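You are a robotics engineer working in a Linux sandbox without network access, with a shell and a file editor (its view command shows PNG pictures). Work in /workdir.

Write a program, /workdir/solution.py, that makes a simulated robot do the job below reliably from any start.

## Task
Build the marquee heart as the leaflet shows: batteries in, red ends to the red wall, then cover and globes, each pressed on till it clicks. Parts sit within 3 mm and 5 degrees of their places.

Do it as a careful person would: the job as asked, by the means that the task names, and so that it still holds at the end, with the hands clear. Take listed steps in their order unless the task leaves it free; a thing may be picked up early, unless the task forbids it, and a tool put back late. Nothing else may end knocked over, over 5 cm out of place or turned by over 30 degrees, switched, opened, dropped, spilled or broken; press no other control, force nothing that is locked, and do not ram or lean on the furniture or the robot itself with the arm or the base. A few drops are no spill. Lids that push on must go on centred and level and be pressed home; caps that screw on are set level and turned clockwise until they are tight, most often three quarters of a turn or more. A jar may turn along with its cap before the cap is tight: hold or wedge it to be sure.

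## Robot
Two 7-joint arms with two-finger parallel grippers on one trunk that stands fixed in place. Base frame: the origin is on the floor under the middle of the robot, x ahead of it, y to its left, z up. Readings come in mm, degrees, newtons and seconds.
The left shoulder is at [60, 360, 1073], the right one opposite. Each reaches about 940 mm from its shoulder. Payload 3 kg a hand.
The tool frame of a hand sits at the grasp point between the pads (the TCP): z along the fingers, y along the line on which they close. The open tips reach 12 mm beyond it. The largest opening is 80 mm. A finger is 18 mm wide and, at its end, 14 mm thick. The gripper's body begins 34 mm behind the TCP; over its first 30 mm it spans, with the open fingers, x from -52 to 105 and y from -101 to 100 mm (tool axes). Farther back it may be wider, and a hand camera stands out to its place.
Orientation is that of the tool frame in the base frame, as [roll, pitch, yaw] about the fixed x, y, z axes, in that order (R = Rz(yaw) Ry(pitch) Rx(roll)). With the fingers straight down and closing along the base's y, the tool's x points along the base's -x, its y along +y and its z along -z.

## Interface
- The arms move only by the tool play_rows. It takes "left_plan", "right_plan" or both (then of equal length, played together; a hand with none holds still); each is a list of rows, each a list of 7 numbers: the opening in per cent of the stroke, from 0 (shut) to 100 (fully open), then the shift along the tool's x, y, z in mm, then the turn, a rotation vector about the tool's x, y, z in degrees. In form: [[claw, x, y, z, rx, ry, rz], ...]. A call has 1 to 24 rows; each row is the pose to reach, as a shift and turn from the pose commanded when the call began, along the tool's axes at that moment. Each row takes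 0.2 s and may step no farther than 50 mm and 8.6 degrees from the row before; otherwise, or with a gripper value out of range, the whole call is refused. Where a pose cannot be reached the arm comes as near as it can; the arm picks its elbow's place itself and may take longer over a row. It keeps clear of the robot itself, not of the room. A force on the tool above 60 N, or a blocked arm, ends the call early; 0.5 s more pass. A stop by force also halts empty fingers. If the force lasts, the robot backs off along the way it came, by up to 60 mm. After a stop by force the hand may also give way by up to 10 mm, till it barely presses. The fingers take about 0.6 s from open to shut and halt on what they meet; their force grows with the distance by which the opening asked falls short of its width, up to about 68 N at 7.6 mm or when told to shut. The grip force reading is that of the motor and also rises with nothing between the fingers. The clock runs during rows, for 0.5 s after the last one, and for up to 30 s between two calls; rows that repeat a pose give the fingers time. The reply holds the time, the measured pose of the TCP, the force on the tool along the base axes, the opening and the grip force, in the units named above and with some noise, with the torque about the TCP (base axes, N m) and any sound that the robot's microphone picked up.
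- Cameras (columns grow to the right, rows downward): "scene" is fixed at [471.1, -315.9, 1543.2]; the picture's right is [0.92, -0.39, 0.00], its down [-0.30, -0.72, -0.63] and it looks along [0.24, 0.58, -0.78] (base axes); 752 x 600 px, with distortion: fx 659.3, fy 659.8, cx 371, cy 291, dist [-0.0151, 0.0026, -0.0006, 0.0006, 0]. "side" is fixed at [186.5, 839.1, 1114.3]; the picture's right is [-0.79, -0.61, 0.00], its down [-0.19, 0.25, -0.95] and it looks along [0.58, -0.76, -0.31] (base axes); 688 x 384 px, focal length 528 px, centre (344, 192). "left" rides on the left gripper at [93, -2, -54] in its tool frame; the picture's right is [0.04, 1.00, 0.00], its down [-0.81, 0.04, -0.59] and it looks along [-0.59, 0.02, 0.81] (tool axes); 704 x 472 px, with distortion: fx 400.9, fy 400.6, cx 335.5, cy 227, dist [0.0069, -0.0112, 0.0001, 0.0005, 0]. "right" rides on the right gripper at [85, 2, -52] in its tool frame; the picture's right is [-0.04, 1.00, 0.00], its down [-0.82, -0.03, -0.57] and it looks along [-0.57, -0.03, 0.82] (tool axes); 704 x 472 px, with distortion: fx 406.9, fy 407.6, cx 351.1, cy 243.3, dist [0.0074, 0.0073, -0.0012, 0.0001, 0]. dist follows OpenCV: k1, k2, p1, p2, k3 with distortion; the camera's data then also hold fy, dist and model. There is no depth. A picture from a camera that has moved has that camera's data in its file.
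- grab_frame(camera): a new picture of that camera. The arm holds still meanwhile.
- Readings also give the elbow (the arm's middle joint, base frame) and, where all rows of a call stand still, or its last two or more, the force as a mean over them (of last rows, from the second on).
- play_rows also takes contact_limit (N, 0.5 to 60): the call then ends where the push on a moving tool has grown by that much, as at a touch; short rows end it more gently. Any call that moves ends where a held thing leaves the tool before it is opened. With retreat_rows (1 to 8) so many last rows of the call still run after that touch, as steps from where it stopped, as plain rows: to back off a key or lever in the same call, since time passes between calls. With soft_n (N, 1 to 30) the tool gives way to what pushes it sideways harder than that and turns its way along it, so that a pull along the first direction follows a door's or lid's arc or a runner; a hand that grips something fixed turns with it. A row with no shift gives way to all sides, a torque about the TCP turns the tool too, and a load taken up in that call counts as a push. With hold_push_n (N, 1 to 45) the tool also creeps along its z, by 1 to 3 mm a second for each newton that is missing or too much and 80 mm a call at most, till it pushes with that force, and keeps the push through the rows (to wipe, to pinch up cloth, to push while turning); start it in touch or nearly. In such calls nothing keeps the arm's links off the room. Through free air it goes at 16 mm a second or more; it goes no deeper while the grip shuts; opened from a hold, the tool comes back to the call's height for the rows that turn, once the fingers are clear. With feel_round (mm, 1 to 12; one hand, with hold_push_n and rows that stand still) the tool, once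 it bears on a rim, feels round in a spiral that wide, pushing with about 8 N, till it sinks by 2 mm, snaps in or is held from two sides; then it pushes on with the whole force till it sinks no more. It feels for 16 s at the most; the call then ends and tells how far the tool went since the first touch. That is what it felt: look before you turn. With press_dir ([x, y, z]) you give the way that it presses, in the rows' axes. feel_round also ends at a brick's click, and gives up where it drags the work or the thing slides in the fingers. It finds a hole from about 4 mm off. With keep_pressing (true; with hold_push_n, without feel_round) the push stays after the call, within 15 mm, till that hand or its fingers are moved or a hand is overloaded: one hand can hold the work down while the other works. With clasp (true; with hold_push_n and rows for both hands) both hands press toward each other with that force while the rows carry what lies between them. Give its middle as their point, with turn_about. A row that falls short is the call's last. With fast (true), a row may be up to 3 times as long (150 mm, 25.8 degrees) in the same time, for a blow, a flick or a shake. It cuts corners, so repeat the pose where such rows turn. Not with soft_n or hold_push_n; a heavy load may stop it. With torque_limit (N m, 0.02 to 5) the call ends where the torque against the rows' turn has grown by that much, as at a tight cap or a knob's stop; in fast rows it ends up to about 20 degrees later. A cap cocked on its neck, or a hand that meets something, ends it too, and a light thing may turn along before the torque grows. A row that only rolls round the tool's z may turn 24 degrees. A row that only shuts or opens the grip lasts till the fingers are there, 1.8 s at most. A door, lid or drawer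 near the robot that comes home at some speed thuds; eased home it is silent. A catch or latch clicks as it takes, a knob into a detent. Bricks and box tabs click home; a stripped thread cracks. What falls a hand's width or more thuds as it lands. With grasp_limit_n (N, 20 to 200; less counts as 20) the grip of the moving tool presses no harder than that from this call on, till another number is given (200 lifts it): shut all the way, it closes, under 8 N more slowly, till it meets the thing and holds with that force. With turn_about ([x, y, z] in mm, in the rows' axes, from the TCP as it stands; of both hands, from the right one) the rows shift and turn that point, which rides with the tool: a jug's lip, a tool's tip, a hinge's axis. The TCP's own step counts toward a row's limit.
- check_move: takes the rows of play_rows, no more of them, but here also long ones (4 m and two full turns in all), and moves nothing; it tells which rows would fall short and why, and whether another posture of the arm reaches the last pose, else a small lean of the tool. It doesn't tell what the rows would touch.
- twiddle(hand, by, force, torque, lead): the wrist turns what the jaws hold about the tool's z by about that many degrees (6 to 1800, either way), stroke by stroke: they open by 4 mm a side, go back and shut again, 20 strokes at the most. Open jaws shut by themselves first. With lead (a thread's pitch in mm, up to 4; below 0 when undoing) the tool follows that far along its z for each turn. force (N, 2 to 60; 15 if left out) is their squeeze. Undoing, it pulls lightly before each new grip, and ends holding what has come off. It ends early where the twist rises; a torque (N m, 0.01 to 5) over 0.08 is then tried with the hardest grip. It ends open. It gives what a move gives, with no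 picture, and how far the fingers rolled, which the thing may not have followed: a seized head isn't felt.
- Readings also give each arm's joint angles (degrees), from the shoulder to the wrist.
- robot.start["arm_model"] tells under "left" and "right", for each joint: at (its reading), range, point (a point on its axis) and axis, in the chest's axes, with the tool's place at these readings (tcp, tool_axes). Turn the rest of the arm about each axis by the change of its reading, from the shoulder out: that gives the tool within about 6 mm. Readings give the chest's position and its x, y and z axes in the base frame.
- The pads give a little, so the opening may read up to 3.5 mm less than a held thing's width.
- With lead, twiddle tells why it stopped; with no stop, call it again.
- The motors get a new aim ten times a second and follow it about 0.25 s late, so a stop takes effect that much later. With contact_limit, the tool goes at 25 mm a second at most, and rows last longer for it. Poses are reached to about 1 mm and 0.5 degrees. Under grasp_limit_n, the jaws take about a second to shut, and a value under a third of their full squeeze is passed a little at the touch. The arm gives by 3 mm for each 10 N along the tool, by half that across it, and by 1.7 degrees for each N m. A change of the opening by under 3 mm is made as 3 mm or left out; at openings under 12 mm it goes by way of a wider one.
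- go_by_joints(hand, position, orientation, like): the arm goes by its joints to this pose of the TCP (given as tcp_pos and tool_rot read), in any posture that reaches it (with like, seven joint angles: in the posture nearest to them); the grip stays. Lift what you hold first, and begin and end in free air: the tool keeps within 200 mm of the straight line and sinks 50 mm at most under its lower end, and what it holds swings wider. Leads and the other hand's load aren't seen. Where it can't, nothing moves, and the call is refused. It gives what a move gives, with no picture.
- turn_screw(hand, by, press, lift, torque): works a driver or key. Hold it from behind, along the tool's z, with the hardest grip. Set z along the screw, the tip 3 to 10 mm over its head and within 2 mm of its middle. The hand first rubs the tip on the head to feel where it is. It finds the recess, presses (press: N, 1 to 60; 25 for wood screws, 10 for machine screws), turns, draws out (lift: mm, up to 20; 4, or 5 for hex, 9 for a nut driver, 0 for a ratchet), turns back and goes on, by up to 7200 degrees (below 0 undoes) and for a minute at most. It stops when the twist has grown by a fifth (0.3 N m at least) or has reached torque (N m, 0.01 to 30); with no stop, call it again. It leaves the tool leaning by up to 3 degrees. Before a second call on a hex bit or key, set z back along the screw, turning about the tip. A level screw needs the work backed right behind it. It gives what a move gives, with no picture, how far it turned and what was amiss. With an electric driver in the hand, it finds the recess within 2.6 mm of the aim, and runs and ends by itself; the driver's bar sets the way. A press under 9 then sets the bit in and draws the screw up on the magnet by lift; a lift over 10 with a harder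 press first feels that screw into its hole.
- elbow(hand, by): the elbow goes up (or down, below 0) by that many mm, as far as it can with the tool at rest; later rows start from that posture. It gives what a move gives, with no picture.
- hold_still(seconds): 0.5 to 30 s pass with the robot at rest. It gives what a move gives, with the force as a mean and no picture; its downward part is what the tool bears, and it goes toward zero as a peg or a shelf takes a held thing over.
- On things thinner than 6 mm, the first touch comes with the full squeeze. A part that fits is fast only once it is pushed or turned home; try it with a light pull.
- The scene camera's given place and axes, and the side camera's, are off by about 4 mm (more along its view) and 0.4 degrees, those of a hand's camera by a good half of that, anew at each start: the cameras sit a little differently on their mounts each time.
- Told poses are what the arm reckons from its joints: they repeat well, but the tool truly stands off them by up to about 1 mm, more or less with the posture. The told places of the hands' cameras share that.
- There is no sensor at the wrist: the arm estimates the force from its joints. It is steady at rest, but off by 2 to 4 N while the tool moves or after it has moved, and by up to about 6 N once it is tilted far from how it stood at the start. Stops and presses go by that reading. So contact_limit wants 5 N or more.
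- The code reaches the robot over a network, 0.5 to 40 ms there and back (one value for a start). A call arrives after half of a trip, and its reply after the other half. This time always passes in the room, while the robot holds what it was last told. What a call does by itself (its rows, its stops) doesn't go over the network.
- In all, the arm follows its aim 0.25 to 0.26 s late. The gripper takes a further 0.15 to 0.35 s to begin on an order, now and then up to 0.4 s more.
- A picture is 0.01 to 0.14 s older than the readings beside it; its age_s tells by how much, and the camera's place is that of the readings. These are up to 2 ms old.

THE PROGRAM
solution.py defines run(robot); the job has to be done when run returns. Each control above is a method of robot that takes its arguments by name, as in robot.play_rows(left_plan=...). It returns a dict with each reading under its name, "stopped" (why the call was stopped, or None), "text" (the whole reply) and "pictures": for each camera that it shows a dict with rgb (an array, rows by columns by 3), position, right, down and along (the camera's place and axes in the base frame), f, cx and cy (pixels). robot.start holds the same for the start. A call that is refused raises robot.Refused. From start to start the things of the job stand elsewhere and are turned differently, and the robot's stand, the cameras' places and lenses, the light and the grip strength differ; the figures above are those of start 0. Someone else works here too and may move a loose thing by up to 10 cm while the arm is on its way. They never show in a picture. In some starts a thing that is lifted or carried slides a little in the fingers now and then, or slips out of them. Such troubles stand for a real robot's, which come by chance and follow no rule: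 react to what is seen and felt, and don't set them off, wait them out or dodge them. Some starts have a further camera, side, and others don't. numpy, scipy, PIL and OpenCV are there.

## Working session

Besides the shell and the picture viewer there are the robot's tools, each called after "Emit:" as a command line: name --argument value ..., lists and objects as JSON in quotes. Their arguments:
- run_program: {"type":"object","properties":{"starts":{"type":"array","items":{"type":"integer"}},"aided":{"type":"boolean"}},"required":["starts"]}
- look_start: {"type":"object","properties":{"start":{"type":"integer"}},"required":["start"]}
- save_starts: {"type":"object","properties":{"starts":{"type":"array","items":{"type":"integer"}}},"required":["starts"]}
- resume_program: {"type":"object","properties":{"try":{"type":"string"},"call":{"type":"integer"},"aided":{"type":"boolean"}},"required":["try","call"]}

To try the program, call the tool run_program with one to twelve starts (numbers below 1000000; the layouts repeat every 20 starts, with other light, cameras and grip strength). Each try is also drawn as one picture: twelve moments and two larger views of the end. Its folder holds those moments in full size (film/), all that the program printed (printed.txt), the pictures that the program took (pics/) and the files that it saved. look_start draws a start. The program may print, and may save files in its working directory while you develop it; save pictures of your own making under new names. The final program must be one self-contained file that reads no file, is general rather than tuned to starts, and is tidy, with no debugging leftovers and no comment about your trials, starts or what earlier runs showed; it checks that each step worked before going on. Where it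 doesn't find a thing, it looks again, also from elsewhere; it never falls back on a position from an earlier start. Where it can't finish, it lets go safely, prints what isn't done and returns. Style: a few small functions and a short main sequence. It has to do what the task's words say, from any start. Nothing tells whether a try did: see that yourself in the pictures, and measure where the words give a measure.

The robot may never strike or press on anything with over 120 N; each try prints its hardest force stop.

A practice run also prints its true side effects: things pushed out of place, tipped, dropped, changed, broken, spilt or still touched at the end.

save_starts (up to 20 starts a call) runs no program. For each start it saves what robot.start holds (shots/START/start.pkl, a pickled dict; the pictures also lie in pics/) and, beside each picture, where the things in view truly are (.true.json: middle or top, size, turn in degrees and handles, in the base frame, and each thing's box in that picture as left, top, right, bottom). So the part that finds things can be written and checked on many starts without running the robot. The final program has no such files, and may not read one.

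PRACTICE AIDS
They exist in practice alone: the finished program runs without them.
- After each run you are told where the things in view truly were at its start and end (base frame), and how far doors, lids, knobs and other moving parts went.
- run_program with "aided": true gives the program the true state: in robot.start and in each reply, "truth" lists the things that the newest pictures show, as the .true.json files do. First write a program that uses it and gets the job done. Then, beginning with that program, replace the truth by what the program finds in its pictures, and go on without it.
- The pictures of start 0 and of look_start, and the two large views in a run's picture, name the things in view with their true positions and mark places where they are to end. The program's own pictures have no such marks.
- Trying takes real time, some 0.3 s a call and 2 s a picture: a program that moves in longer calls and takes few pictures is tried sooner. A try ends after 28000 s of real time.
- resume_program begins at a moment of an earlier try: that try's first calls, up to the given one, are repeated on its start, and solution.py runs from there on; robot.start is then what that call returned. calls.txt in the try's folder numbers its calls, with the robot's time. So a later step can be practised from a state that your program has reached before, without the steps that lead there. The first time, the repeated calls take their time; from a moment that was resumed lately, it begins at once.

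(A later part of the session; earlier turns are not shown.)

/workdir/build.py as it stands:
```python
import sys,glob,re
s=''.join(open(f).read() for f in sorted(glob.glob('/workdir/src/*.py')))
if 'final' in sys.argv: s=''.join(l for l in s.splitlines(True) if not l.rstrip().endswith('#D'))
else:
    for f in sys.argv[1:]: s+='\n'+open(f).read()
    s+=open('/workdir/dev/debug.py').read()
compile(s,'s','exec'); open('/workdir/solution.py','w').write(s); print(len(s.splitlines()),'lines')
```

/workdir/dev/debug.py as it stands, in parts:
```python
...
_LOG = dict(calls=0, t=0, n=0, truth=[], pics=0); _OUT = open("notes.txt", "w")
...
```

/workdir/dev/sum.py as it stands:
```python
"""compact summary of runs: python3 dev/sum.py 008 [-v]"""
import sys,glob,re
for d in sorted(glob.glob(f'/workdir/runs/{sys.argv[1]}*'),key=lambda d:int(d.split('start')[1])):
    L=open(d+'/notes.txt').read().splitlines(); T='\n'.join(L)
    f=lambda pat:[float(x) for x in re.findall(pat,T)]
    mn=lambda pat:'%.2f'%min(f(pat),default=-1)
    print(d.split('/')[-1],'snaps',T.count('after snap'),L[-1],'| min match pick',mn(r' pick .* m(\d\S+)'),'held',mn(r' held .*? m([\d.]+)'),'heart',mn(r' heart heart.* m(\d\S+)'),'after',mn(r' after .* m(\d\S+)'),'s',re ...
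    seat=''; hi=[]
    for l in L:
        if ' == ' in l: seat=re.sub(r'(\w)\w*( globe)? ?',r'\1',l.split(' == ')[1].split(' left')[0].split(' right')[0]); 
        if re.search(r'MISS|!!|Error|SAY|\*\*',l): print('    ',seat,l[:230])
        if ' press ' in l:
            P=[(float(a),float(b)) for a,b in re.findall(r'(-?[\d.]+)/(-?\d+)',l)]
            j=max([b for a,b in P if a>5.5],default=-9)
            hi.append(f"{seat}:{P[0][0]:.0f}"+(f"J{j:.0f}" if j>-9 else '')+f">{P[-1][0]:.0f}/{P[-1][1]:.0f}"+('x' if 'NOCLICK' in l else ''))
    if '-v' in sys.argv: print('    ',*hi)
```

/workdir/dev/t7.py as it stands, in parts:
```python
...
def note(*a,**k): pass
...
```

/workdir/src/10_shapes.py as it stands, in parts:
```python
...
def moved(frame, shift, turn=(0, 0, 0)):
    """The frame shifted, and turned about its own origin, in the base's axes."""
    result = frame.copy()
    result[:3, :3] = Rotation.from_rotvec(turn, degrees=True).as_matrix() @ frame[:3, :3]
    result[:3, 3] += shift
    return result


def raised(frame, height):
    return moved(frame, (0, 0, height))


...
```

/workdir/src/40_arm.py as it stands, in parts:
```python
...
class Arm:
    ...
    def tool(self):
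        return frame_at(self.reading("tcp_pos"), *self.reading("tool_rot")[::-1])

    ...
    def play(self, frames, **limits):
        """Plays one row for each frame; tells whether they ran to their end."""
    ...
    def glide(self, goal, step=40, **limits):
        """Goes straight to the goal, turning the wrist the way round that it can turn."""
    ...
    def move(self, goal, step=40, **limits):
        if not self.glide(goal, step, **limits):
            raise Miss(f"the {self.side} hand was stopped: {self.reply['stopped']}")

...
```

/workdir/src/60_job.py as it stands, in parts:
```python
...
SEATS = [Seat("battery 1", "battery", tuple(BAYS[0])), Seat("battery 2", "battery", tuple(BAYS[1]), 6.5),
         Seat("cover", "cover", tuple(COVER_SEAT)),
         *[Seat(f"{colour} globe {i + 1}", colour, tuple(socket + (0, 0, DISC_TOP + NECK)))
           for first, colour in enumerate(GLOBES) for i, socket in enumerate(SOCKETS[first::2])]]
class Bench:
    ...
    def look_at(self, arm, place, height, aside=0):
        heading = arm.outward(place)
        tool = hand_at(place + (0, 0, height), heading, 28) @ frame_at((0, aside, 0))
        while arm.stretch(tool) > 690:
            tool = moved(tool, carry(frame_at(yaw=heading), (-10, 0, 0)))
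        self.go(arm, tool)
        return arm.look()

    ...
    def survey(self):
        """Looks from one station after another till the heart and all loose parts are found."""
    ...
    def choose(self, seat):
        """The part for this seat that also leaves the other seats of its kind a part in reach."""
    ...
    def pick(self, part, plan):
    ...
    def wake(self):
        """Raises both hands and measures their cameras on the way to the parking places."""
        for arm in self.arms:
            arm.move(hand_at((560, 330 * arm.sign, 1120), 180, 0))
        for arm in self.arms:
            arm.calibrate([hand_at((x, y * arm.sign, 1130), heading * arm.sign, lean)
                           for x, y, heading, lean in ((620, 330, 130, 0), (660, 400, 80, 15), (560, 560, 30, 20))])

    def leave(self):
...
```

Emit:
run_program --starts '[200,201,202,203,204,205,206,207,208,209,210,211]'

```text
start 200: the program ran to its end; ended at 407 s after 349 calls; force stops 0; side effects: none; picture: runs/014_start200/film.png
truly, at the start (base frame, mm): battery middle [651.0, -70.0, 758.0], turned -105.0 degrees; battery middle [689.0, -80.0, 758.0], turned -105.0 degrees; battery cover middle [652.0, 427.0, 755.0], turned -7.0 degrees; white globe middle [777.0, 496.0, 769.0], turned 62.0 degrees; white globe middle [763.0, 438.0, 769.0], turned -82.0 degrees; white globe middle [777.0, 14.0, 769.0], turned 163.0 degrees; white globe middle [786.0, -44.0, 769.0], turned 25.0 degrees; gold globe middle [835.0, 24.0, 769.0], turned -42.0 degrees; gold globe middle [820.0, 425.0, 769.0], turned 6.0 degrees; gold globe middle [834.0, 482.0, 769.0], turned 127.0 degrees; gold globe middle [844.0, -34.0, 769.0], turned 17.0 degrees; globe holder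 middle [799.0, 460.0, 749.0], turned -104.0 degrees; sugar tin middle [671.0, 598.0, 754.0], turned -85.0 degrees; battery rest middle [670.0, -75.0, 751.0], turned -105.0 degrees; marquee heart middle [754.0, 145.0, 757.0], turned -27.0 degrees; pink mailer right inner wall middle [609.0, 699.0, 745.0], turned to 0.0 degrees (shut 90.0, open 0.0)
truly, at the end (base frame, mm): battery middle [765.0, 162.0, 766.0], turned -28.0 degrees; battery middle [752.0, 138.0, 766.0], turned -27.0 degrees; battery cover middle [759.0, 150.0, 767.0], turned -27.0 degrees; white globe middle [681.0, 223.0, 778.0], turned 34.0 degrees; white globe middle [863.0, 128.0, 778.0], turned -110.0 degrees; white globe middle [784.0, 199.0, 778.0], turned -151.0 degrees; white globe middle [720.0, 76.0, 778.0], turned 29.0 degrees; gold globe middle [793.0, 97.0, 778.0], turned -54.0 degrees; gold globe middle [852.0, 194.0, 778.0], turned -10.0 degrees; gold globe middle [741.0, 252.0, 778.0], turned 99.0 degrees; gold globe middle [695.0, 148.0, 778.0], turned 20.0 degrees; sugar tin middle [671.0, 598.0, 754.0], turned -85.0 degrees; pink mailer right inner wall middle [609.0, 699.0, 745.0], turned to 0.0 degrees (shut 90.0, open 0.0); pink mailer right wall top middle [606.0, 735.0, 745.0], turned to 0.0 degrees (shut 90.0, open 0.0); pink mailer right outer wall middle [603.0, 771.0, 745.0], turned to -0.0 degrees (shut 90.0, open 0.0); pink mailer right front ear middle [511.0, 775.0, 745.0], turned to -0.0 degrees (shut 90.0, open 0.0)
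truly, parts that move: pink mailer right inner wall turns from 90 (shut) to 0 (open) degrees: 0 at the start, 0 to 0 on the way, 0 at the end; pink mailer right wall top turns from 90 (shut) to 0 (open) degrees: 0 at the start, 0 to 0 on the way, 0 at the end; pink mailer right outer wall turns from 90 (shut) to 0 (open) degrees: -0 at the start, -0 to -0 on the way, -0 at the end; pink mailer right front ear turns from 90 (shut) to 0 (open) degrees: -0 at the start, -0 to -0 on the way, -0 at the end; pink mailer right back ear turns from 90 (shut) to 0 (open) degrees: 0 at the start, 0 to 0 on the way, 0 at the end; pink mailer right lid wing turns from 90 (shut) to 0 (open) degrees: 0 at the start, 0 to 0 on the way, 0 at the end

start 201: the program ran to its end; ended at 479 s after 404 calls; force stops 0; side effects: none; picture: runs/014_start201/film.png
truly, at the start (base frame, mm): battery middle [607.0, -99.0, 760.0], turned 81.0 degrees; battery middle [565.0, -93.0, 760.0], turned 81.0 degrees; battery cover middle [592.0, 401.0, 756.0], turned 18.0 degrees; white globe middle [790.0, -88.0, 770.0], turned -12.0 degrees; white globe middle [776.0, -29.0, 770.0], turned 22.0 degrees; white globe middle [776.0, 434.0, 770.0], turned -153.0 degrees; white globe middle [717.0, -43.0, 770.0], turned -107.0 degrees; gold globe middle [802.0, 379.0, 770.0], turned 56.0 degrees; gold globe middle [731.0, -102.0, 770.0], turned 121.0 degrees; gold globe middle [747.0, 353.0, 770.0], turned -30.0 degrees; gold globe middle [721.0, 408.0, 770.0], turned -95.0 degrees; battery rest middle [586.0, -96.0, 752.0], turned 81.0 degrees; pink mailer right front ear middle [482.0, 785.0, 746.0], turned to -0.0 degrees (shut 90.0, open 0.0); pink mailer right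 inner wall middle [520.0, 667.0, 746.0], turned to 0.0 degrees (shut 90.0, open 0.0); pink mailer right wall top middle [538.0, 699.0, 746.0], turned to 0.0 degrees (shut 90.0, open 0.0); pink mailer right outer wall middle [556.0, 731.0, 746.0], turned to -0.0 degrees (shut 90.0, open 0.0)
truly, at the end (base frame, mm): battery middle [737.0, 146.0, 767.0], turned -30.0 degrees; battery middle [723.0, 122.0, 767.0], turned -30.0 degrees; battery cover middle [730.0, 134.0, 768.0], turned -30.0 degrees; white globe middle [687.0, 60.0, 780.0], turned 2.0 degrees; white globe middle [836.0, 106.0, 780.0], turned 38.0 degrees; white globe middle [654.0, 213.0, 780.0], turned -168.0 degrees; white globe middle [759.0, 183.0, 780.0], turned -47.0 degrees; gold globe middle [829.0, 175.0, 780.0], turned 41.0 degrees; gold globe middle [665.0, 135.0, 780.0], turned 136.0 degrees; gold globe middle [763.0, 77.0, 780.0], turned -60.0 degrees; gold globe middle [717.0, 240.0, 780.0], turned -110.0 degrees; sugar tin middle [626.0, 633.0, 754.0], turned -113.0 degrees; pink mailer right inner wall middle [520.0, 667.0, 746.0], turned to 0.0 degrees (shut 90.0, open 0.0); pink mailer right back ear middle [641.0, 695.0, 746.0], turned to 0.0 degrees (shut 90.0, open 0.0); pink mailer right outer wall middle [556.0, 731.0, 746.0], turned to -0.0 degrees (shut 90.0, open 0.0); pink mailer right lid wing middle [726.0, 657.0, 746.0], turned to 0.0 degrees (shut 90.0, open 0.0)
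truly, parts that move: pink mailer right front ear turns from 90 (shut) to 0 (open) degrees: -0 at the start, -0 to -0 on the way, -0 at the end; pink mailer right inner wall turns from 90 (shut) to 0 (open) degrees: 0 at the start, 0 to 0 on the way, 0 at the end; pink mailer right wall top turns from 90 (shut) to 0 (open) degrees: 0 at the start, 0 to 0 on the way, 0 at the end; pink mailer right outer wall turns from 90 (shut) to 0 (open) degrees: -0 at the start, -0 to -0 on the way, -0 at the end; pink mailer right back ear turns from 90 (shut) to 0 (open) degrees: 0 at the start, 0 to 0 on the way, 0 at the end; pink mailer right lid wing turns from 90 (shut) to 0 (open) degrees: 0 at the start, 0 to 0 on the way, 0 at the end; pink mailer tuck flap turns from 90 (shut) to 0 (open) degrees: -0 at the start, -0 to -0 on the way, -0 at the end

start 202: the program ran to its end; ended at 567 s after 487 calls; force stops 0; side effects: none; picture: runs/014_start202/film.png
truly, at the start (base frame, mm): battery middle [807.0, -447.0, 755.0], turned 134.0 degrees; battery middle [778.0, -476.0, 755.0], turned 134.0 degrees; battery cover middle [661.0, 55.0, 752.0], turned 174.0 degrees; white globe middle [793.0, 76.0, 766.0], turned -89.0 degrees; white globe middle [702.0, -412.0, 766.0], turned 117.0 degrees; white globe middle [839.0, 36.0, 766.0], turned 146.0 degrees; white globe middle [638.0, -469.0, 766.0], turned 64.0 degrees; gold globe middle [641.0, -408.0, 766.0], turned -120.0 degrees; gold globe middle [800.0, -10.0, 766.0], turned 109.0 degrees; gold globe middle [698.0, -472.0, 766.0], turned -48.0 degrees; gold globe middle [754.0, 30.0, 766.0], turned 30.0 degrees; sugar tin middle [771.0, 228.0, 749.0], turned 72.0 degrees; globe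 holder middle [797.0, 33.0, 746.0], turned -130.0 degrees; pink mailer right lid wing middle [885.0, 351.0, 742.0], turned to 0.0 degrees (shut 90.0, open 0.0); pink mailer right inner wall middle [702.0, 444.0, 742.0], turned to 0.0 degrees (shut 90.0, open 0.0); pink mailer right back ear middle [823.0, 420.0, 742.0], turned to 0.0 degrees (shut 90.0, open 0.0)
truly, at the end (base frame, mm): battery middle [754.0, -215.0, 763.0], turned -93.0 degrees; battery middle [782.0, -217.0, 763.0], turned -93.0 degrees; battery cover middle [768.0, -216.0, 764.0], turned 87.0 degrees; white globe middle [824.0, -220.0, 776.0], turned -136.0 degrees; white globe middle [791.0, -323.0, 776.0], turned 114.0 degrees; white globe middle [682.0, -211.0, 776.0], turned 143.0 degrees; white globe middle [803.0, -113.0, 776.0], turned 75.0 degrees; gold globe middle [856.0, -157.0, 776.0], turned -108.0 degrees; gold globe middle [732.0, -271.0, 776.0], turned 105.0 degrees; gold globe middle [739.0, -158.0, 776.0], turned -19.0 degrees; gold globe middle [849.0, -285.0, 776.0], turned 12.0 degrees; globe holder middle [670.0, -440.0, 746.0], turned -94.0 degrees; pink mailer right front ear middle [716.0, 567.0, 742.0], turned to -0.0 degrees (shut 90.0, open 0.0); pink mailer right inner wall middle [702.0, 444.0, 742.0], turned to 0.0 degrees (shut 90.0, open 0.0); pink mailer right wall top middle [731.0, 466.0, 742.0], turned to 0.0 degrees (shut 90.0, open 0.0); pink mailer right outer wall middle [761.0, 487.0, 742.0], turned to -0.0 degrees (shut 90.0, open 0.0)
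truly, parts that move: pink mailer right lid wing turns from 90 (shut) to 0 (open) degrees: 0 at the start, 0 to 0 on the way, 0 at the end; pink mailer right inner wall turns from 90 (shut) to 0 (open) degrees: 0 at the start, 0 to 0 on the way, 0 at the end; pink mailer right back ear turns from 90 (shut) to 0 (open) degrees: 0 at the start, 0 to 0 on the way, 0 at the end; pink mailer right wall top turns from 90 (shut) to 0 (open) degrees: 0 at the start, 0 to 0 on the way, 0 at the end; pink mailer right outer wall turns from 90 (shut) to 0 (open) degrees: -0 at the start, -0 to -0 on the way, -0 at the end; pink mailer right front ear turns from 90 (shut) to 0 (open) degrees: -0 at the start, -0 to -0 on the way, -0 at the end

start 203: the program ran to its end; ended at 530 s after 442 calls; force stops 0; side effects: none; picture: runs/014_start203/film.png
truly, at the start (base frame, mm): battery middle [626.0, 328.0, 762.0], turned -103.0 degrees; battery middle [666.0, 318.0, 762.0], turned -103.0 degrees; battery cover middle [699.0, -162.0, 759.0], turned -68.0 degrees; white globe middle [834.0, -84.0, 773.0], turned 58.0 degrees; white globe middle [749.0, 378.0, 773.0], turned -158.0 degrees; white globe middle [861.0, -139.0, 773.0], turned 84.0 degrees; white globe middle [732.0, 437.0, 773.0], turned -3.0 degrees; gold globe middle [779.0, -111.0, 773.0], turned 57.0 degrees; gold globe middle [806.0, -166.0, 773.0], turned 145.0 degrees; gold globe middle [807.0, 394.0, 773.0], turned -153.0 degrees; gold globe middle [791.0, 453.0, 773.0], turned 43.0 degrees; battery rest middle [645.0, 323.0, 755.0], turned -103.0 degrees; sugar tin middle [688.0, 537.0, 757.0], turned -143.0 degrees; pink mailer right front ear middle [576.0, 655.0,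 749.0], turned to -0.0 degrees (shut 90.0, open 0.0); pink mailer right inner wall middle [690.0, 608.0, 749.0], turned to 0.0 degrees (shut 90.0, open 0.0); globe holder middle [770.0, 415.0, 753.0], turned -75.0 degrees
truly, at the end (base frame, mm): battery middle [704.0, 79.0, 770.0], turned -49.0 degrees; battery middle [725.0, 98.0, 770.0], turned -49.0 degrees; battery cover middle [715.0, 88.0, 771.0], turned -48.0 degrees; white globe middle [649.0, 31.0, 783.0], turned 55.0 degrees; white globe middle [807.0, 27.0, 783.0], turned 167.0 degrees; white globe middle [667.0, 188.0, 783.0], turned 96.0 degrees; white globe middle [758.0, 126.0, 783.0], turned 9.0 degrees; gold globe middle [653.0, 110.0, 783.0], turned 82.0 degrees; gold globe middle [728.0, 24.0, 783.0], turned 172.0 degrees; gold globe middle [822.0, 96.0, 783.0], turned -172.0 degrees; gold globe middle [737.0, 194.0, 783.0], turned 25.0 degrees; pink mailer right front ear middle [576.0, 655.0, 749.0], turned to -0.0 degrees (shut 90.0, open 0.0); sugar tin middle [688.0, 537.0, 757.0], turned -143.0 degrees; pink mailer right inner wall middle [690.0, 608.0, 749.0], turned to 0.0 degrees (shut 90.0, open 0.0); pink mailer right wall top middle [678.0, 642.0, 749.0], turned to 0.0 degrees (shut 90.0, open 0.0); pink mailer right outer wall middle [665.0, 677.0, 749.0], turned to -0.0 degrees (shut 90.0, open 0.0)
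truly, parts that move: pink mailer right front ear turns from 90 (shut) to 0 (open) degrees: -0 at the start, -0 to -0 on the way, -0 at the end; pink mailer right inner wall turns from 90 (shut) to 0 (open) degrees: 0 at the start, 0 to 0 on the way, 0 at the end; pink mailer right wall top turns from 90 (shut) to 0 (open) degrees: 0 at the start, 0 to 0 on the way, 0 at the end; pink mailer right outer wall turns from 90 (shut) to 0 (open) degrees: -0 at the start, -0 to -0 on the way, -0 at the end

start 204: the program ran to its end; ended at 545 s after 466 calls; force stops 1, the hardest at 60 N; side effects: none; picture: runs/014_start204/film.png
truly, at the start (base frame, mm): battery middle [618.0, 28.0, 745.0], turned -137.0 degrees; battery middle [645.0, -1.0, 745.0], turned -137.0 degrees; battery cover middle [485.0, -454.0, 741.0], turned 81.0 degrees; white globe middle [748.0, 53.0, 755.0], turned -92.0 degrees; white globe middle [760.0, -4.0, 755.0], turned -25.0 degrees; white globe middle [806.0, 65.0, 755.0], turned -39.0 degrees; white globe middle [817.0, 7.0, 755.0], turned -91.0 degrees; gold globe middle [632.0, -410.0, 755.0], turned 20.0 degrees; gold globe middle [634.0, -468.0, 755.0], turned 17.0 degrees; gold globe middle [691.0, -408.0, 755.0], turned -31.0 degrees; gold globe middle [693.0, -466.0, 755.0], turned -35.0 degrees; battery rest middle [631.0, 14.0, 738.0], turned -137.0 degrees; globe holder middle [783.0, 30.0, 736.0], turned -79.0 degrees; globe holder middle [662.0, -438.0, 736.0], turned -88.0 degrees; marquee heart middle [668.0, -207.0, 743.0], turned -55.0 degrees; sugar tin middle [784.0, 264.0, 739.0], turned -125.0 degrees
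truly, at the end (base frame, mm): battery middle [666.0, -213.0, 754.0], turned -53.0 degrees; battery middle [688.0, -197.0, 752.0], turned -54.0 degrees; battery cover middle [677.0, -205.0, 753.0], turned 126.0 degrees; white globe middle [760.0, -271.0, 765.0], turned -116.0 degrees; white globe middle [721.0, -173.0, 765.0], turned -20.0 degrees; white globe middle [640.0, -105.0, 765.0], turned -64.0 degrees; white globe middle [610.0, -253.0, 765.0], turned -131.0 degrees; gold globe middle [707.0, -106.0, 765.0], turned 41.0 degrees; gold globe middle [620.0, -178.0, 765.0], turned 53.0 degrees; gold globe middle [684.0, -267.0, 765.0], turned -55.0 degrees; gold globe middle [780.0, -207.0, 765.0], turned -14.0 degrees; globe holder middle [662.0, -438.0, 736.0], turned -88.0 degrees; pink mailer left front ear middle [714.0, 514.0, 732.0], turned to -0.0 degrees (shut 90.0, open 0.0)
truly, parts that move: pink mailer front wall turns from 90 (shut) to 0 (open) degrees: 0 at the start, 0 to 0 on the way, 0 at the end; pink mailer left front ear turns from 90 (shut) to 0 (open) degrees: -0 at the start, -0 to -0 on the way, -0 at the end; pink mailer left inner wall turns from 90 (shut) to 0 (open) degrees: -0 at the start, -0 to -0 on the way, -0 at the end; pink mailer left wall top turns from 90 (shut) to 0 (open) degrees: -0 at the start, -0 to -0 on the way, -0 at the end; pink mailer right front ear turns from 90 (shut) to 0 (open) degrees: -0 at the start, -0 to -0 on the way, -0 at the end; pink mailer left outer wall turns from 90 (shut) to 0 (open) degrees: -0 at the start, -0 to -0 on the way, -0 at the end; pink mailer right inner wall turns from 90 (shut) to 0 (open) degrees: 0 at the start, 0 to 0 on the way, 0 at the end

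start 205: the program ran to its end; ended at 409 s after 350 calls; force stops 0; side effects: none; picture: runs/014_start205/film.png
truly, at the start (base frame, mm): battery middle [620.0, 169.0, 751.0], turned -124.0 degrees; battery middle [653.0, 146.0, 751.0], turned -124.0 degrees; battery cover middle [774.0, -361.0, 748.0], turned -71.0 degrees; white globe middle [792.0, 229.0, 762.0], turned 173.0 degrees; white globe middle [660.0, -312.0, 762.0], turned -141.0 degrees; white globe middle [599.0, -313.0, 762.0], turned 72.0 degrees; white globe middle [800.0, 143.0, 762.0], turned -123.0 degrees; gold globe middle [598.0, -252.0, 762.0], turned 71.0 degrees; gold globe middle [839.0, 190.0, 762.0], turned 131.0 degrees; gold globe middle [659.0, -251.0, 762.0], turned -50.0 degrees; gold globe middle [754.0, 182.0, 762.0], turned -30.0 degrees; globe holder middle [629.0, -282.0, 742.0], turned -89.0 degrees; battery rest middle [636.0, 158.0, 744.0], turned -124.0 degrees; sugar tin middle [778.0, 329.0, 746.0], turned -117.0 degrees; globe holder middle [796.0, 186.0, 742.0], turned -130.0 degrees; marquee heart middle [740.0, -62.0, 750.0], turned -153.0 degrees
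truly, at the end (base frame, mm): battery middle [740.0, -58.0, 759.0], turned -153.0 degrees; battery middle [753.0, -83.0, 759.0], turned -152.0 degrees; battery cover middle [747.0, -71.0, 760.0], turned 28.0 degrees; white globe middle [667.0, -146.0, 772.0], turned 141.0 degrees; white globe middle [773.0, -121.0, 772.0], turned -173.0 degrees; white globe middle [853.0, -47.0, 772.0], turned 113.0 degrees; white globe middle [706.0, 5.0, 772.0], turned -145.0 degrees; gold globe middle [843.0, -116.0, 772.0], turned 83.0 degrees; gold globe middle [782.0, -16.0, 772.0], turned 143.0 degrees; gold globe middle [729.0, -176.0, 772.0], turned -52.0 degrees; gold globe middle [681.0, -68.0, 772.0], turned -48.0 degrees; pink mailer left front ear middle [707.0, 678.0, 738.0], turned to -0.0 degrees (shut 90.0, open 0.0); pink mailer front wall middle [767.0, 579.0, 738.0], turned to 0.0 degrees (shut 90.0, open 0.0)
truly, parts that move: pink mailer right front ear turns from 90 (shut) to 0 (open) degrees: -0 at the start, -0 to -0 on the way, -0 at the end; pink mailer front wall turns from 90 (shut) to 0 (open) degrees: 0 at the start, 0 to 0 on the way, 0 at the end; pink mailer left front ear turns from 90 (shut) to 0 (open) degrees: -0 at the start, -0 to -0 on the way, -0 at the end; pink mailer right inner wall turns from 90 (shut) to 0 (open) degrees: 0 at the start, 0 to 0 on the way, 0 at the end

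start 206: the program ran to its end; ended at 561 s after 476 calls; force stops 0; side effects: none; picture: runs/014_start206/film.png
truly, at the start (base frame, mm): battery middle [643.0, 212.0, 756.0], turned 87.0 degrees; battery middle [683.0, 210.0, 756.0], turned 87.0 degrees; battery cover middle [604.0, -250.0, 753.0], turned 110.0 degrees; white globe middle [713.0, -267.0, 767.0], turned 174.0 degrees; white globe middle [793.0, 197.0, 767.0], turned -111.0 degrees; white globe middle [849.0, 262.0, 767.0], turned 113.0 degrees; white globe middle [790.0, -230.0, 767.0], turned -121.0 degrees; gold globe middle [733.0, -210.0, 767.0], turned 142.0 degrees; gold globe middle [789.0, 257.0, 767.0], turned -91.0 degrees; gold globe middle [853.0, 202.0, 767.0], turned 156.0 degrees; gold globe middle [770.0, -287.0, 767.0], turned 6.0 degrees; globe holder middle [752.0, -249.0, 748.0], turned -109.0 degrees; battery rest middle [663.0, 211.0, 749.0], turned -93.0 degrees; globe holder middle [821.0, 229.0, 748.0], turned -85.0 degrees; sugar tin middle [828.0, 452.0, 751.0], turned -48.0 degrees; marquee heart middle [761.0, 20.0, 755.0], turned -100.0 degrees
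truly, at the end (base frame, mm): battery middle [785.0, 18.0, 764.0], turned -100.0 degrees; battery middle [758.0, 23.0, 764.0], turned -100.0 degrees; battery cover middle [771.0, 21.0, 765.0], turned 81.0 degrees; white globe middle [687.0, 35.0, 777.0], turned -168.0 degrees; white globe middle [827.0, 11.0, 777.0], turned -135.0 degrees; white globe middle [818.0, 119.0, 777.0], turned 88.0 degrees; white globe middle [782.0, -88.0, 777.0], turned -101.0 degrees; gold globe middle [843.0, -57.0, 777.0], turned 139.0 degrees; gold globe middle [865.0, 69.0, 777.0], turned -101.0 degrees; gold globe middle [750.0, 81.0, 777.0], turned 132.0 degrees; gold globe middle [730.0, -29.0, 777.0], turned 25.0 degrees; pink mailer right inner wall middle [615.0, 644.0, 743.0], turned to 0.0 degrees (shut 90.0, open 0.0); pink mailer right outer wall middle [676.0, 683.0, 743.0], turned to -0.0 degrees (shut 90.0, open 0.0); pink mailer right back ear middle [734.0, 613.0, 743.0], turned to 0.0 degrees (shut 90.0, open 0.0); pink mailer right front ear middle [636.0, 766.0, 743.0], turned to -0.0 degrees (shut 90.0, open 0.0)
truly, parts that move: pink mailer right lid wing turns from 90 (shut) to 0 (open) degrees: 0 at the start, 0 to 0 on the way, 0 at the end; pink mailer right back ear turns from 90 (shut) to 0 (open) degrees: 0 at the start, 0 to 0 on the way, 0 at the end; pink mailer right inner wall turns from 90 (shut) to 0 (open) degrees: 0 at the start, 0 to 0 on the way, 0 at the end; pink mailer right outer wall turns from 90 (shut) to 0 (open) degrees: -0 at the start, -0 to -0 on the way, -0 at the end; pink mailer right front ear turns from 90 (shut) to 0 (open) degrees: -0 at the start, -0 to -0 on the way, -0 at the end; pink mailer right wall top turns from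 90 (shut) to 0 (open) degrees: 0 at the start, 0 to 0 on the way, 0 at the end; pink mailer tuck flap turns from 90 (shut) to 0 (open) degrees: -0 at the start, -0 to -0 on the way, -0 at the end

start 207: the program ran to its end; ended at 455 s after 383 calls; force stops 0; side effects: none; picture: runs/014_start207/film.png
truly, at the start (base frame, mm): battery middle [621.0, -112.0, 748.0], turned 140.0 degrees; battery middle [595.0, -143.0, 748.0], turned 140.0 degrees; battery cover middle [632.0, 308.0, 744.0], turned 172.0 degrees; white globe middle [807.0, -133.0, 758.0], turned -36.0 degrees; white globe middle [816.0, 324.0, 758.0], turned 126.0 degrees; white globe middle [737.0, -182.0, 758.0], turned -77.0 degrees; white globe middle [796.0, -193.0, 758.0], turned -15.0 degrees; gold globe middle [748.0, -122.0, 758.0], turned 51.0 degrees; gold globe middle [824.0, 384.0, 758.0], turned -141.0 degrees; gold globe middle [764.0, 391.0, 758.0], turned 106.0 degrees; gold globe middle [756.0, 332.0, 758.0], turned -153.0 degrees; sugar tin middle [686.0, 538.0, 743.0], turned 44.0 degrees
truly, at the end (base frame, mm): battery middle [788.0, 115.0, 756.0], turned -109.0 degrees; battery cover middle [774.0, 119.0, 756.0], turned 70.0 degrees; white globe middle [693.0, 148.0, 769.0], turned -11.0 degrees; white globe middle [837.0, 209.0, 769.0], turned 106.0 degrees; white globe middle [827.0, 101.0, 769.0], turned -37.0 degrees; white globe middle [767.0, 11.0, 769.0], turned -5.0 degrees; gold globe middle [725.0, 77.0, 769.0], turned 76.0 degrees; gold globe middle [763.0, 183.0, 769.0], turned -175.0 degrees; gold globe middle [833.0, 31.0, 769.0], turned 101.0 degrees; gold globe middle [876.0, 152.0, 769.0], turned -173.0 degrees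; sugar tin middle [686.0, 538.0, 743.0], turned 44.0 degrees; pink mailer right inner wall middle [593.0, 712.0, 734.0], turned to 0.0 degrees (shut 90.0, open 0.0); pink mailer right wall top middle [612.0, 742.0, 734.0], turned to 0.0 degrees (shut 90.0, open 0.0)
truly, parts that move: pink mailer right inner wall turns from 90 (shut) to 0 (open) degrees: 0 at the start, 0 to 0 on the way, 0 at the end; pink mailer right wall top turns from 90 (shut) to 0 (open) degrees: 0 at the start, 0 to 0 on the way, 0 at the end; pink mailer right lid wing turns from 90 (shut) to 0 (open) degrees: 0 at the start, 0 to 0 on the way, 0 at the end; pink mailer right back ear turns from 90 (shut) to 0 (open) degrees: 0 at the start, 0 to 0 on the way, 0 at the end

start 208: the program ran to its end; ended at 489 s after 420 calls; force stops 0; side effects: none; picture: runs/014_start208/film.png
truly, at the start (base frame, mm): 
truly, at the end (base frame, mm):

start 209: the program ran to its end; ended at 430 s after 373 calls; force stops 0; side effects: none; picture: runs/014_start209/film.png
truly, at the start (base frame, mm): battery middle [631.0, 267.0, 745.0], turned -103.0 degrees; battery middle [670.0, 258.0, 745.0], turned -103.0 degrees; battery cover middle [646.0, -261.0, 742.0], turned 153.0 degrees; white globe middle [765.0, 292.0, 756.0], turned 112.0 degrees; white globe middle [765.0, -301.0, 756.0], turned 147.0 degrees; white globe middle [822.0, 278.0, 756.0], turned 126.0 degrees; white globe middle [800.0, -226.0, 756.0], turned 61.0 degrees; gold globe middle [745.0, -246.0, 756.0], turned -73.0 degrees; gold globe middle [821.0, -281.0, 756.0], turned -78.0 degrees; gold globe middle [808.0, 221.0, 756.0], turned -141.0 degrees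; gold globe middle [751.0, 235.0, 756.0], turned 10.0 degrees; globe holder middle [783.0, -264.0, 736.0], turned -70.0 degrees; battery rest middle [650.0, 263.0, 738.0], turned -103.0 degrees; globe holder middle [786.0, 257.0, 736.0], turned -104.0 degrees; marquee heart middle [714.0, 2.0, 744.0], turned -100.0 degrees; sugar tin middle [629.0, 420.0, 740.0], turned -73.0 degrees
truly, at the end (base frame, mm): battery middle [739.0, -2.0, 753.0], turned -100.0 degrees; battery middle [712.0, 3.0, 753.0], turned -100.0 degrees; battery cover middle [726.0, 1.0, 754.0], turned -100.0 degrees; white globe middle [772.0, 96.0, 765.0], turned 102.0 degrees; white globe middle [644.0, 16.0, 765.0], turned -177.0 degrees; white globe middle [780.0, -9.0, 765.0], turned 115.0 degrees; white globe middle [735.0, -105.0, 765.0], turned 66.0 degrees; gold globe middle [685.0, -48.0, 765.0], turned -69.0 degrees; gold globe middle [796.0, -76.0, 765.0], turned -58.0 degrees; gold globe middle [818.0, 47.0, 765.0], turned -150.0 degrees; gold globe middle [705.0, 60.0, 765.0], turned 0.0 degrees; pink mailer right front ear middle [555.0, 585.0, 732.0], turned to -0.0 degrees (shut 90.0, open 0.0); pink mailer right outer wall middle [632.0, 634.0, 732.0], turned to -0.0 degrees (shut 90.0, open 0.0); pink mailer right wall top middle [656.0, 606.0, 732.0], turned to 0.0 degrees (shut 90.0, open 0.0); pink mailer right inner wall middle [679.0, 578.0, 732.0], turned to 0.0 degrees (shut 90.0, open 0.0); sugar tin middle [629.0, 420.0, 740.0], turned -73.0 degrees
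truly, parts that move: pink mailer right inner wall turns from 90 (shut) to 0 (open) degrees: 0 at the start, 0 to 0 on the way, 0 at the end; pink mailer right wall top turns from 90 (shut) to 0 (open) degrees: 0 at the start, 0 to 0 on the way, 0 at the end; pink mailer right front ear turns from 90 (shut) to 0 (open) degrees: -0 at the start, -0 to -0 on the way, -0 at the end; pink mailer right outer wall turns from 90 (shut) to 0 (open) degrees: -0 at the start, -0 to -0 on the way, -0 at the end

start 210: the program ran to its end; ended at 540 s after 450 calls; force stops 0; side effects: none; picture: runs/014_start210/film.png
truly, at the start (base frame, mm): battery middle [630.0, -234.0, 761.0], turned 47.0 degrees; battery middle [600.0, -206.0, 761.0], turned 47.0 degrees; battery cover middle [682.0, 216.0, 757.0], turned -17.0 degrees; white globe middle [776.0, -272.0, 772.0], turned 44.0 degrees; white globe middle [767.0, 131.0, 772.0], turned -87.0 degrees; white globe middle [716.0, -261.0, 772.0], turned -88.0 degrees; white globe middle [705.0, -321.0, 772.0], turned -157.0 degrees; gold globe middle [827.0, 128.0, 772.0], turned 99.0 degrees; gold globe middle [765.0, -332.0, 772.0], turned -111.0 degrees; gold globe middle [770.0, 192.0, 772.0], turned -5.0 degrees; gold globe middle [830.0, 189.0, 772.0], turned -7.0 degrees; battery rest middle [616.0, -221.0, 754.0], turned 47.0 degrees; globe holder middle [741.0, -296.0, 752.0], turned -100.0 degrees; globe holder middle [798.0, 160.0, 752.0], turned -93.0 degrees; sugar tin middle [784.0, 353.0, 756.0], turned 100.0 degrees; marquee heart middle [755.0, -41.0, 759.0], turned -96.0 degrees
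truly, at the end (base frame, mm): battery middle [749.0, -43.0, 770.0], turned -96.0 degrees; battery middle [777.0, -46.0, 769.0], turned -96.0 degrees; battery cover middle [763.0, -44.0, 769.0], turned -96.0 degrees; white globe middle [677.0, -35.0, 782.0], turned 67.0 degrees; white globe middle [803.0, 58.0, 782.0], turned -92.0 degrees; white globe middle [781.0, -152.0, 782.0], turned -93.0 degrees; white globe middle [819.0, -50.0, 782.0], turned -132.0 degrees; gold globe middle [854.0, 12.0, 782.0], turned 93.0 degrees; gold globe middle [841.0, -117.0, 782.0], turned -93.0 degrees; gold globe middle [736.0, 16.0, 782.0], turned -11.0 degrees; gold globe middle [725.0, -97.0, 782.0], turned -13.0 degrees; pink mailer right inner wall middle [643.0, 646.0, 747.0], turned to 0.0 degrees (shut 90.0, open 0.0); pink mailer right wall top middle [674.0, 665.0, 747.0], turned to 0.0 degrees (shut 90.0, open 0.0); pink mailer right outer wall middle [705.0, 685.0, 747.0], turned to -0.0 degrees (shut 90.0, open 0.0); pink mailer right back ear middle [763.0, 614.0, 747.0], turned to 0.0 degrees (shut 90.0, open 0.0); pink mailer right front ear middle [665.0, 768.0, 747.0], turned to -0.0 degrees (shut 90.0, open 0.0)
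truly, parts that move: pink mailer right lid wing turns from 90 (shut) to 0 (open) degrees: 0 at the start, 0 to 0 on the way, 0 at the end; pink mailer right back ear turns from 90 (shut) to 0 (open) degrees: 0 at the start, 0 to 0 on the way, 0 at the end; pink mailer right inner wall turns from 90 (shut) to 0 (open) degrees: 0 at the start, 0 to 0 on the way, 0 at the end; pink mailer right wall top turns from 90 (shut) to 0 (open) degrees: 0 at the start, 0 to 0 on the way, 0 at the end; pink mailer right outer wall turns from 90 (shut) to 0 (open) degrees: -0 at the start, -0 to -0 on the way, -0 at the end; pink mailer right front ear turns from 90 (shut) to 0 (open) degrees: -0 at the start, -0 to -0 on the way, -0 at the end

start 211: the program ran to its end; ended at 467 s after 368 calls; force stops 0; side effects: none; picture: runs/014_start211/film.png
truly, at the start (base frame, mm): battery middle [673.0, 199.0, 753.0], turned -150.0 degrees; battery middle [693.0, 165.0, 753.0], turned -150.0 degrees; battery cover middle [589.0, -349.0, 750.0], turned -137.0 degrees; white globe middle [763.0, 123.0, 764.0], turned 96.0 degrees; white globe middle [771.0, -342.0, 764.0], turned 170.0 degrees; white globe middle [821.0, 122.0, 764.0], turned 62.0 degrees; white globe middle [820.0, 64.0, 764.0], turned -13.0 degrees; gold globe middle [713.0, -336.0, 764.0], turned -169.0 degrees; gold globe middle [707.0, -394.0, 764.0], turned -59.0 degrees; gold globe middle [762.0, 65.0, 764.0], turned 139.0 degrees; gold globe middle [765.0, -400.0, 764.0], turned -176.0 degrees; battery rest middle [682.0, 182.0, 746.0], turned -150.0 degrees; globe holder middle [792.0, 94.0, 745.0], turned -91.0 degrees; sugar tin middle [714.0, 371.0, 748.0], turned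 -72.0 degrees; marquee heart middle [675.0, -103.0, 752.0], turned -75.0 degrees; globe holder middle [739.0, -368.0, 745.0], turned -96.0 degrees
truly, at the end (base frame, mm): battery middle [700.0, -95.0, 761.0], turned -75.0 degrees; battery middle [674.0, -103.0, 761.0], turned -75.0 degrees; battery cover middle [687.0, -99.0, 762.0], turned -75.0 degrees; white globe middle [739.0, -85.0, 773.0], turned 97.0 degrees; white globe middle [740.0, -190.0, 773.0], turned -174.0 degrees; white globe middle [607.0, -121.0, 773.0], turned 32.0 degrees; white globe middle [687.0, 6.0, 773.0], turned -12.0 degrees; gold globe middle [782.0, -138.0, 773.0], turned -152.0 degrees; gold globe middle [671.0, -160.0, 773.0], turned -29.0 degrees; gold globe middle [749.0, -18.0, 773.0], turned 109.0 degrees; gold globe middle [643.0, -54.0, 773.0], turned -146.0 degrees; pink mailer right front ear middle [626.0, 547.0, 740.0], turned to -0.0 degrees (shut 90.0, open 0.0); pink mailer front wall middle [654.0, 660.0, 740.0], turned to 0.0 degrees (shut 90.0, open 0.0); pink mailer right outer wall middle [712.0, 514.0, 740.0], turned to -0.0 degrees (shut 90.0, open 0.0); pink mailer right inner wall middle [694.0, 443.0, 740.0], turned to 0.0 degrees (shut 90.0, open 0.0); pink mailer middle [743.0, 637.0, 740.0], turned -104.0 degrees
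truly, parts that move: pink mailer right inner wall turns from 90 (shut) to 0 (open) degrees: 0 at the start, 0 to 0 on the way, 0 at the end; pink mailer right wall top turns from 90 (shut) to 0 (open) degrees: 0 at the start, 0 to 0 on the way, 0 at the end; pink mailer right outer wall turns from 90 (shut) to 0 (open) degrees: -0 at the start, -0 to -0 on the way, -0 at the end; pink mailer right front ear turns from 90 (shut) to 0 (open) degrees: -0 at the start, -0 to -0 on the way, -0 at the end; pink mailer front wall turns from 90 (shut) to 0 (open) degrees: 0 at the start, 0 to 0 on the way, 0 at the end
cover: the part has moved
```

```bash
cd /workdir && python3 dev/sum.py 014
```

```text
014_start200 snaps 11 c349 t407 end cpu 19.5 | min match pick 0.84 held 0.77 heart 0.86 after 0.77 s ['1.000']
     g2 c275 t319 held [-0.40 0.15 5.1] [-0.02 0.15 -0.06] gold[852.4 196.1 800.2] y-12.4 m0.98 up[-0.33 0.28 10.0] tilt 2.5 26.0 ** slid #46
014_start201 snaps 11 c404 t479 end cpu 21.7 | min match pick 0.81 held 0.74 heart 0.83 after 0.79 s ['1.032']
     c c115 t148 !! None stopped in row 1 (left hand): it sank and bears again, or is held from two sides; the commanded pose is now the measured one
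     c c115 t148 ** felt [-1.6 -2.3 2.3] 0.40 7, 42.9, -162.6]
014_start202 snaps 11 c487 t567 end cpu 23.9 | min match pick 0.86 held 0.75 heart 0.83 after 0.88 s ['1.027']
014_start203 snaps 11 c442 t530 end cpu 21.0 | min match pick 0.87 held 0.63 heart 0.89 after 0.84 s ['1.041']
     w3 c223 t270 held [0.01 0.41 6.0] [-0.11 0.41 -0.06] white[760.3 123.6 834.7] y11.6 m1.00 up[-0.35 -0.44 10.0] tilt 3.3 27.0 ** slid #36
014_start204 snaps 11 c466 t545 end cpu 25.0 | min match pick 0.89 held 0.62 heart 0.84 after 0.75 s ['1.002']
     g3 c420 t493 !! snap stopped in row 2 (right hand): the force on the tool passed its limit at 60 N (the readings are from after the stop); the commanded pose is now the measured one
014_start205 snaps 11 c350 t409 end cpu 21.7 | min match pick 0.89 held 0.68 heart 0.90 after 0.60 s ['1.035']
     g1 c253 t296 held [-0.12 -0.02 4.2] [-0.34 -0.02 -1.18] gold[677.6 -68.6 822.2] y-17.8 m0.96 up[0.44 -0.11 10.0] tilt 2.4 26.7 ** slid #43
014_start206 snaps 11 c476 t562 end cpu 23.4 | min match pick 0.90 held 0.78 heart 0.86 after 0.78 s ['1.020']
     g2 c361 t426 held [0.17 0.03 5.4] [-0.04 0.03 0.19] gold[841.6 -56.3 826.9] y5.4 m0.97 up[-0.36 0.48 10.0] tilt 3.7 26.4 ** slid #52
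014_start207 snaps 11 c383 t455 end cpu 19.9 | min match pick 0.81 held 0.74 heart 0.84 after 0.83 s ['1.026']
     w3 c202 t246 held [0.34 -0.04 5.4] [-0.10 -0.16 -0.39] white[827.4 102.8 790.0] y39.9 m0.95 up[0.40 -0.03 10.0] tilt 2.6 27.6 ** slid #35
014_start208 snaps 11 c420 t489 end cpu 21.7 | min match pick 0.90 held 0.73 heart 0.85 after 0.80 s ['1.042']
014_start209 snaps 11 c373 t430 end cpu 21.6 | min match pick 0.76 held 0.69 heart 0.85 after 0.81 s ['1.011']
     w1 c155 t190 held [0.64 0.03 5.9] [-0.09 -0.01 -0.27] white[639.3 15.7 785.8] y34.4 m0.95 up[-0.11 -0.35 10.0] tilt 2.3 26.1 ** slid #28
014_start210 snaps 11 c450 t540 end cpu 24.6 | min match pick 0.87 held 0.80 heart 0.80 after 0.88 s ['1.032']
     g2 c351 t423 held [-0.57 0.22 5.4] [-0.08 0.22 0.31] gold[842.2 -116.6 833.4] y24.8 m0.95 up[-0.74 0.45 10.0] tilt 5.1 26.8 ** slid #51
014_start211 snaps 11 c368 t467 end cpu 27.1 | min match pick 0.25 held 0.71 heart 0.84 after 0.73 s ['0.992']
     c c103 t136 MISS the part has moved
```

```bash
cd /workdir && awk '/== cover/,/== white globe 1/' runs/014_start211/notes.txt | grep -v survey | cut -c1-170; echo; awk '/== battery 1/,/== cover/' runs/014_start204/notes.txt | cut -c1-200; grep -E '^c(41[4-9]|42[01]) ' runs/014_start204/moves.txt | cut -c1-170
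```

```text
c96 t126 == cover right 0.45 [[47.7 430.4] [7.6 557.9]] 12.0
c101 t135 near cover[588.8 -349.1 749.8] y43.4 m0.86 #21
c103 t136 pick cover[588.8 -349.5 750.1] y39.8 m0.25 0.44 1.00 #21 #22
c103 t136 MISS the part has moved
c110 t154 == cover right 0.54 [[55.9 393.6] [7.6 558.8]] 12.0
c113 t159 near cover[544.0 -316.7 749.4] y39.5 m0.85 #25
c115 t161 pick cover[544.3 -316.9 750.1] y39.5 m0.97 0.21 1.00 #25 #26
c121 t168 width 61.8 61.9
c126 t173 held [0.75 -0.01 8.6] [-0.10 -0.01 -0.34] cover[684.5 -100.1 806.3] y105.0 m0.71 tilt 0.00 61.8  #27
c126 t173 heart heart[681.2 -102.2 739.3] y-74.9 m0.98 s0.992 [-0.50 -1.29 0.26] #27
c130 t176 held [0.81 0.09 8.7] [0.06 0.10 0.15] cover[684.4 -101.9 786.2] y105.0 m0.73 tilt 0.00 61.8  #28
c130 t176 heart heart[681.4 -102.5 739.3] y-74.8 m0.95 s0.992 [0.17 -0.25 -0.09] #28
c131 t178 goal [682.0 -102.2 769.8]
c134 t182 press 1.5/2 1.3/8 NOCLICK eased 0.20 [0.00 -0.30]
c137 t185 press 1.6/0 1.3/6 0.5/11 snap eased 1.5 [-0.20 -0.10]
c139 t188 after snap
c139 t188 == white globe 1 left 0.09 [[17.2 657.9] [11.8 587.9]] 20.0

c29 t44 == battery 1 right 2.3 [[168.8 612.1] [69.3 565.6]] -0.00
c33 t53 near battery[645.6 -0.85 744.6] y-136.9 m0.99 #13
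c35 t54 pick battery[645.6 -0.45 744.7] y-136.9 m0.97 -0.80 1.00 #13 #14
c39 t60 width 12.2 13.7
c44 t66 held [-0.14 -0.03 7.9] [-0.08 -0.03 -0.39] battery[682.9 -195.7 797.7] y-54.1 m1.00 tilt 0.00 12.2  #15
c44 t66 heart heart[668.7 -206.7 731.0] y-54.5 m0.91 s1.002 [0.07 -0.37 0.69] #15
c48 t68 held [-0.22 -0.37 7.5] [-0.07 -0.34 -0.37] battery[682.4 -196.9 771.4] y-54.6 m1.00 tilt 0.00 12.2  #16
c48 t68 heart heart[668.8 -206.6 730.8] y-54.5 m0.88 s1.002 [0.07 0.12 -0.14] #16
c49 t70 goal [682.5 -197.1 760.5]
c52 t73 press 2.1/2 0.0/6 snap eased 1.30 [-0.80 0.00]
c53 t74 press 0.0/1 snap eased -1.7 [-0.30 0.20]
c55 t77 after snap
c55 t77 == battery 2 right 2.3 [[172.0 605.5] [68.3 540.4]] -0.00
c59 t82 near battery[618.9 27.7 744.5] y-137.0 m0.99 #17
c61 t84 pick battery[618.5 27.6 745.2] y-136.9 m0.95 -0.10 1.00 #17 #18
c65 t89 width 12.2 13.7
c70 t95 held [-0.24 -0.25 8.1] [-0.11 -0.25 -0.29] battery[660.1 -213.5 798.8] y-54.4 m1.00 tilt 0.00 12.2  #19
c70 t95 heart heart[668.9 -207.2 731.1] y-54.4 m0.92 s1.002 [0.12 -0.60 0.30] #19
c74 t98 held [-0.22 -0.32 8.1] [0.02 -0.06 0.03] battery[660.4 -213.8 771.5] y-54.5 m1.00 tilt 0.00 12.2  #20
c74 t98 heart heart[668.9 -207.3 730.6] y-54.4 m0.91 s1.002 [-0.05 -0.10 -0.51] #20
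c75 t99 goal [660.2 -213.7 760.8]
c79 t103 heart heart[672.6 -204.7 730.1] y-54.4 m0.93 s1.002 [3.8 2.7 -0.50] #21
c79 t103 after battery[664.8 -212.7 760.2] y-54.4 m0.75 [0.58 -2.0 7.9] #21
c85 t110 press 2.1/4 snap eased 1.00 [1.10 -0.20]
c86 t111 after snap
c86 t111 == cover right 1.41 [[88.2 369.0] [68.9 544.5]] 12.0
c414 t486.8 r 1 [0.00 0.54 0.26 -0.22 -0.01 -0.10 0.03]  -> [711.9 -105.6 809.6] [-179.8 -20.0 6.0] [-0.40 -1.00 -0.20] 0.00 j7 -132.2  
c415 t488.5 r 6 [0.00 -4.3 -0.07 11.0 -0.01 -0.10 0.03] {'contact_limit': 10} -> [712.2 -105.8 799.9] [-179.5 -19.6 5.9] [-1.6 -1.30 5.5] 0.00 j7 -132.3  
c416 t489.4 r 2 [0.00 -2.5 0.41 3.8 -0.07 -0.26 -0.02]  -> [711.9 -105.7 799.7] [-179.9 -19.7 6.0] [-0.80 -2.0 11.2] 0.00 j7 -131.9  
c417 t490.4 r 2 [0.00 -2.6 0.39 3.9 -0.07 -0.26 -0.02]  -> [711.7 -105.6 799.6] [-179.8 -19.6 6.1] [-0.70 -1.8 18.1] 0.00 j7 -132.1  
c418 t491.3 r 2 [0.00 -2.5 0.40 3.9 -0.07 -0.26 -0.02]  -> [711.2 -105.7 799.3] [-179.7 -19.8 6.0] [0.30 -1.7 26.2] 0.00 j7 -131.7  
c419 t492.2 r 2 [0.00 -2.6 0.40 4.0 -0.07 -0.26 -0.02]  -> [710.8 -104.9 798.8] [-179.7 -19.4 5.6] [-1.20 -0.50 30.7] 0.00 j7 -131.8  
c420 t493.1 r 3 [0.00 -2.6 0.42 4.2 -0.07 -0.26 -0.02]  -> [711.3 -105.0 798.9] [-179.7 -19.5 5.5] [-0.40 -1.40 0.60] 0.00 j7 -131.5 stopped in row 2 (right hand): the fo
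c421 t493.8 r 1 [0.00 0.28 -0.05 -0.43 0.01 0.03 0.00]  -> [711.2 -105.0 798.8] [-179.8 -19.5 5.6] [-0.40 -1.20 1.5] 0.00 j7 -131.5  
```

```bash
cd /workdir && cat runs/01[34]*/notes.txt | grep ' pick ' | sed -E 's/.* pick ([a-z]+).* m[0-9.]+ (-?[0-9.]+) .*/\1 \2/' | python3 -c "
import sys,numpy as np,collections
D=collections.defaultdict(list)
for l in sys.stdin: k,v=l.split(); D[k].append(float(v))
for k,v in D.items(): print(k,len(v),np.round([np.mean(v),np.std(v),min(v),max(v)],2))"
cat > dev/m6.py <<'EOF'
def run(robot):
    bench = Bench(robot)
    bench.wake(); bench.survey()
    for seat, (up, part_way) in zip(SEATS[3:], [(0, 0), (30, 0), (50, .15), (50, .5), (10, .02), (50, 0), (50, .8), (50, .3)]):
        part, plan = bench.choose(seat)
        arm = bench.pick(part, plan)
        arm.move(raised(arm.tool, up * .5))
        start = arm.tool
        way = (plan.place - start)[:3, 3] * (1, 1, 0)
        arm.move(moved(start, way * max(part_way - .1, 0) + (0, 0, up * .5)))
        arm.opening = 60
        arm.glide(moved(arm.tool, way * min(part_way, .3) + (0, 0, 10)))
        arm.held = None
        arm.play([arm.tool] * 10)
        note("drop", seat.name, up, part_way, arm.tool[:3, 3], views=[bench.look_at(arm, arm.tool[:3, 3] * (1, 1, 0) + (0, 0, 750), 150)])
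        print(seat.name, [(t['name'][0], t['centre'], t.get('tilt')) for t in _LOG['truth'] if 'globe' in t['name'] and t.get('tilt', 0) > 10])
    bench.survey()
    bench.leave()
EOF
python3 build.py dev/m6.py
```

```text
battery 32 [ 0.47  0.78 -1.26  2.5 ]
cover 17 [ 0.34  0.6  -0.75  1.5 ]
white 64 [-0.99  0.61 -2.6   0.52]
gold 64 [-0.56  1.   -2.5   1.7 ]
1050 lines
```

Emit:
resume_program --try "014_start208" --call 1 --aided true

```text
start 208: the program ran to its end; ended at 210 s after 165 calls; force stops 0; side effects: mh gold1 was dropped, not set down; picture: runs/015_start208/film.png
truly, at the start (base frame, mm): 
truly, at the end (base frame, mm): 
white globe 1 []
white globe 2 []
white globe 3 [('w', [785.0, -69.0, 753.0], 104)]
white globe 4 [('w', [792.0, 134.0, 763.0], 75), ('w', [785.0, -69.0, 753.0], 104)]
gold globe 1 []
gold globe 2 []
gold globe 3 [('w', [792.0, 134.0, 762.0], 76), ('w', [785.0, -69.0, 753.0], 104), ('g', [681.0, -79.0, 763.0], 75), ('g', [807.0, 164.0, 762.0], 76), ('g', [753.0, 348.0, 768.0], 158)]
gold globe 4 []
```

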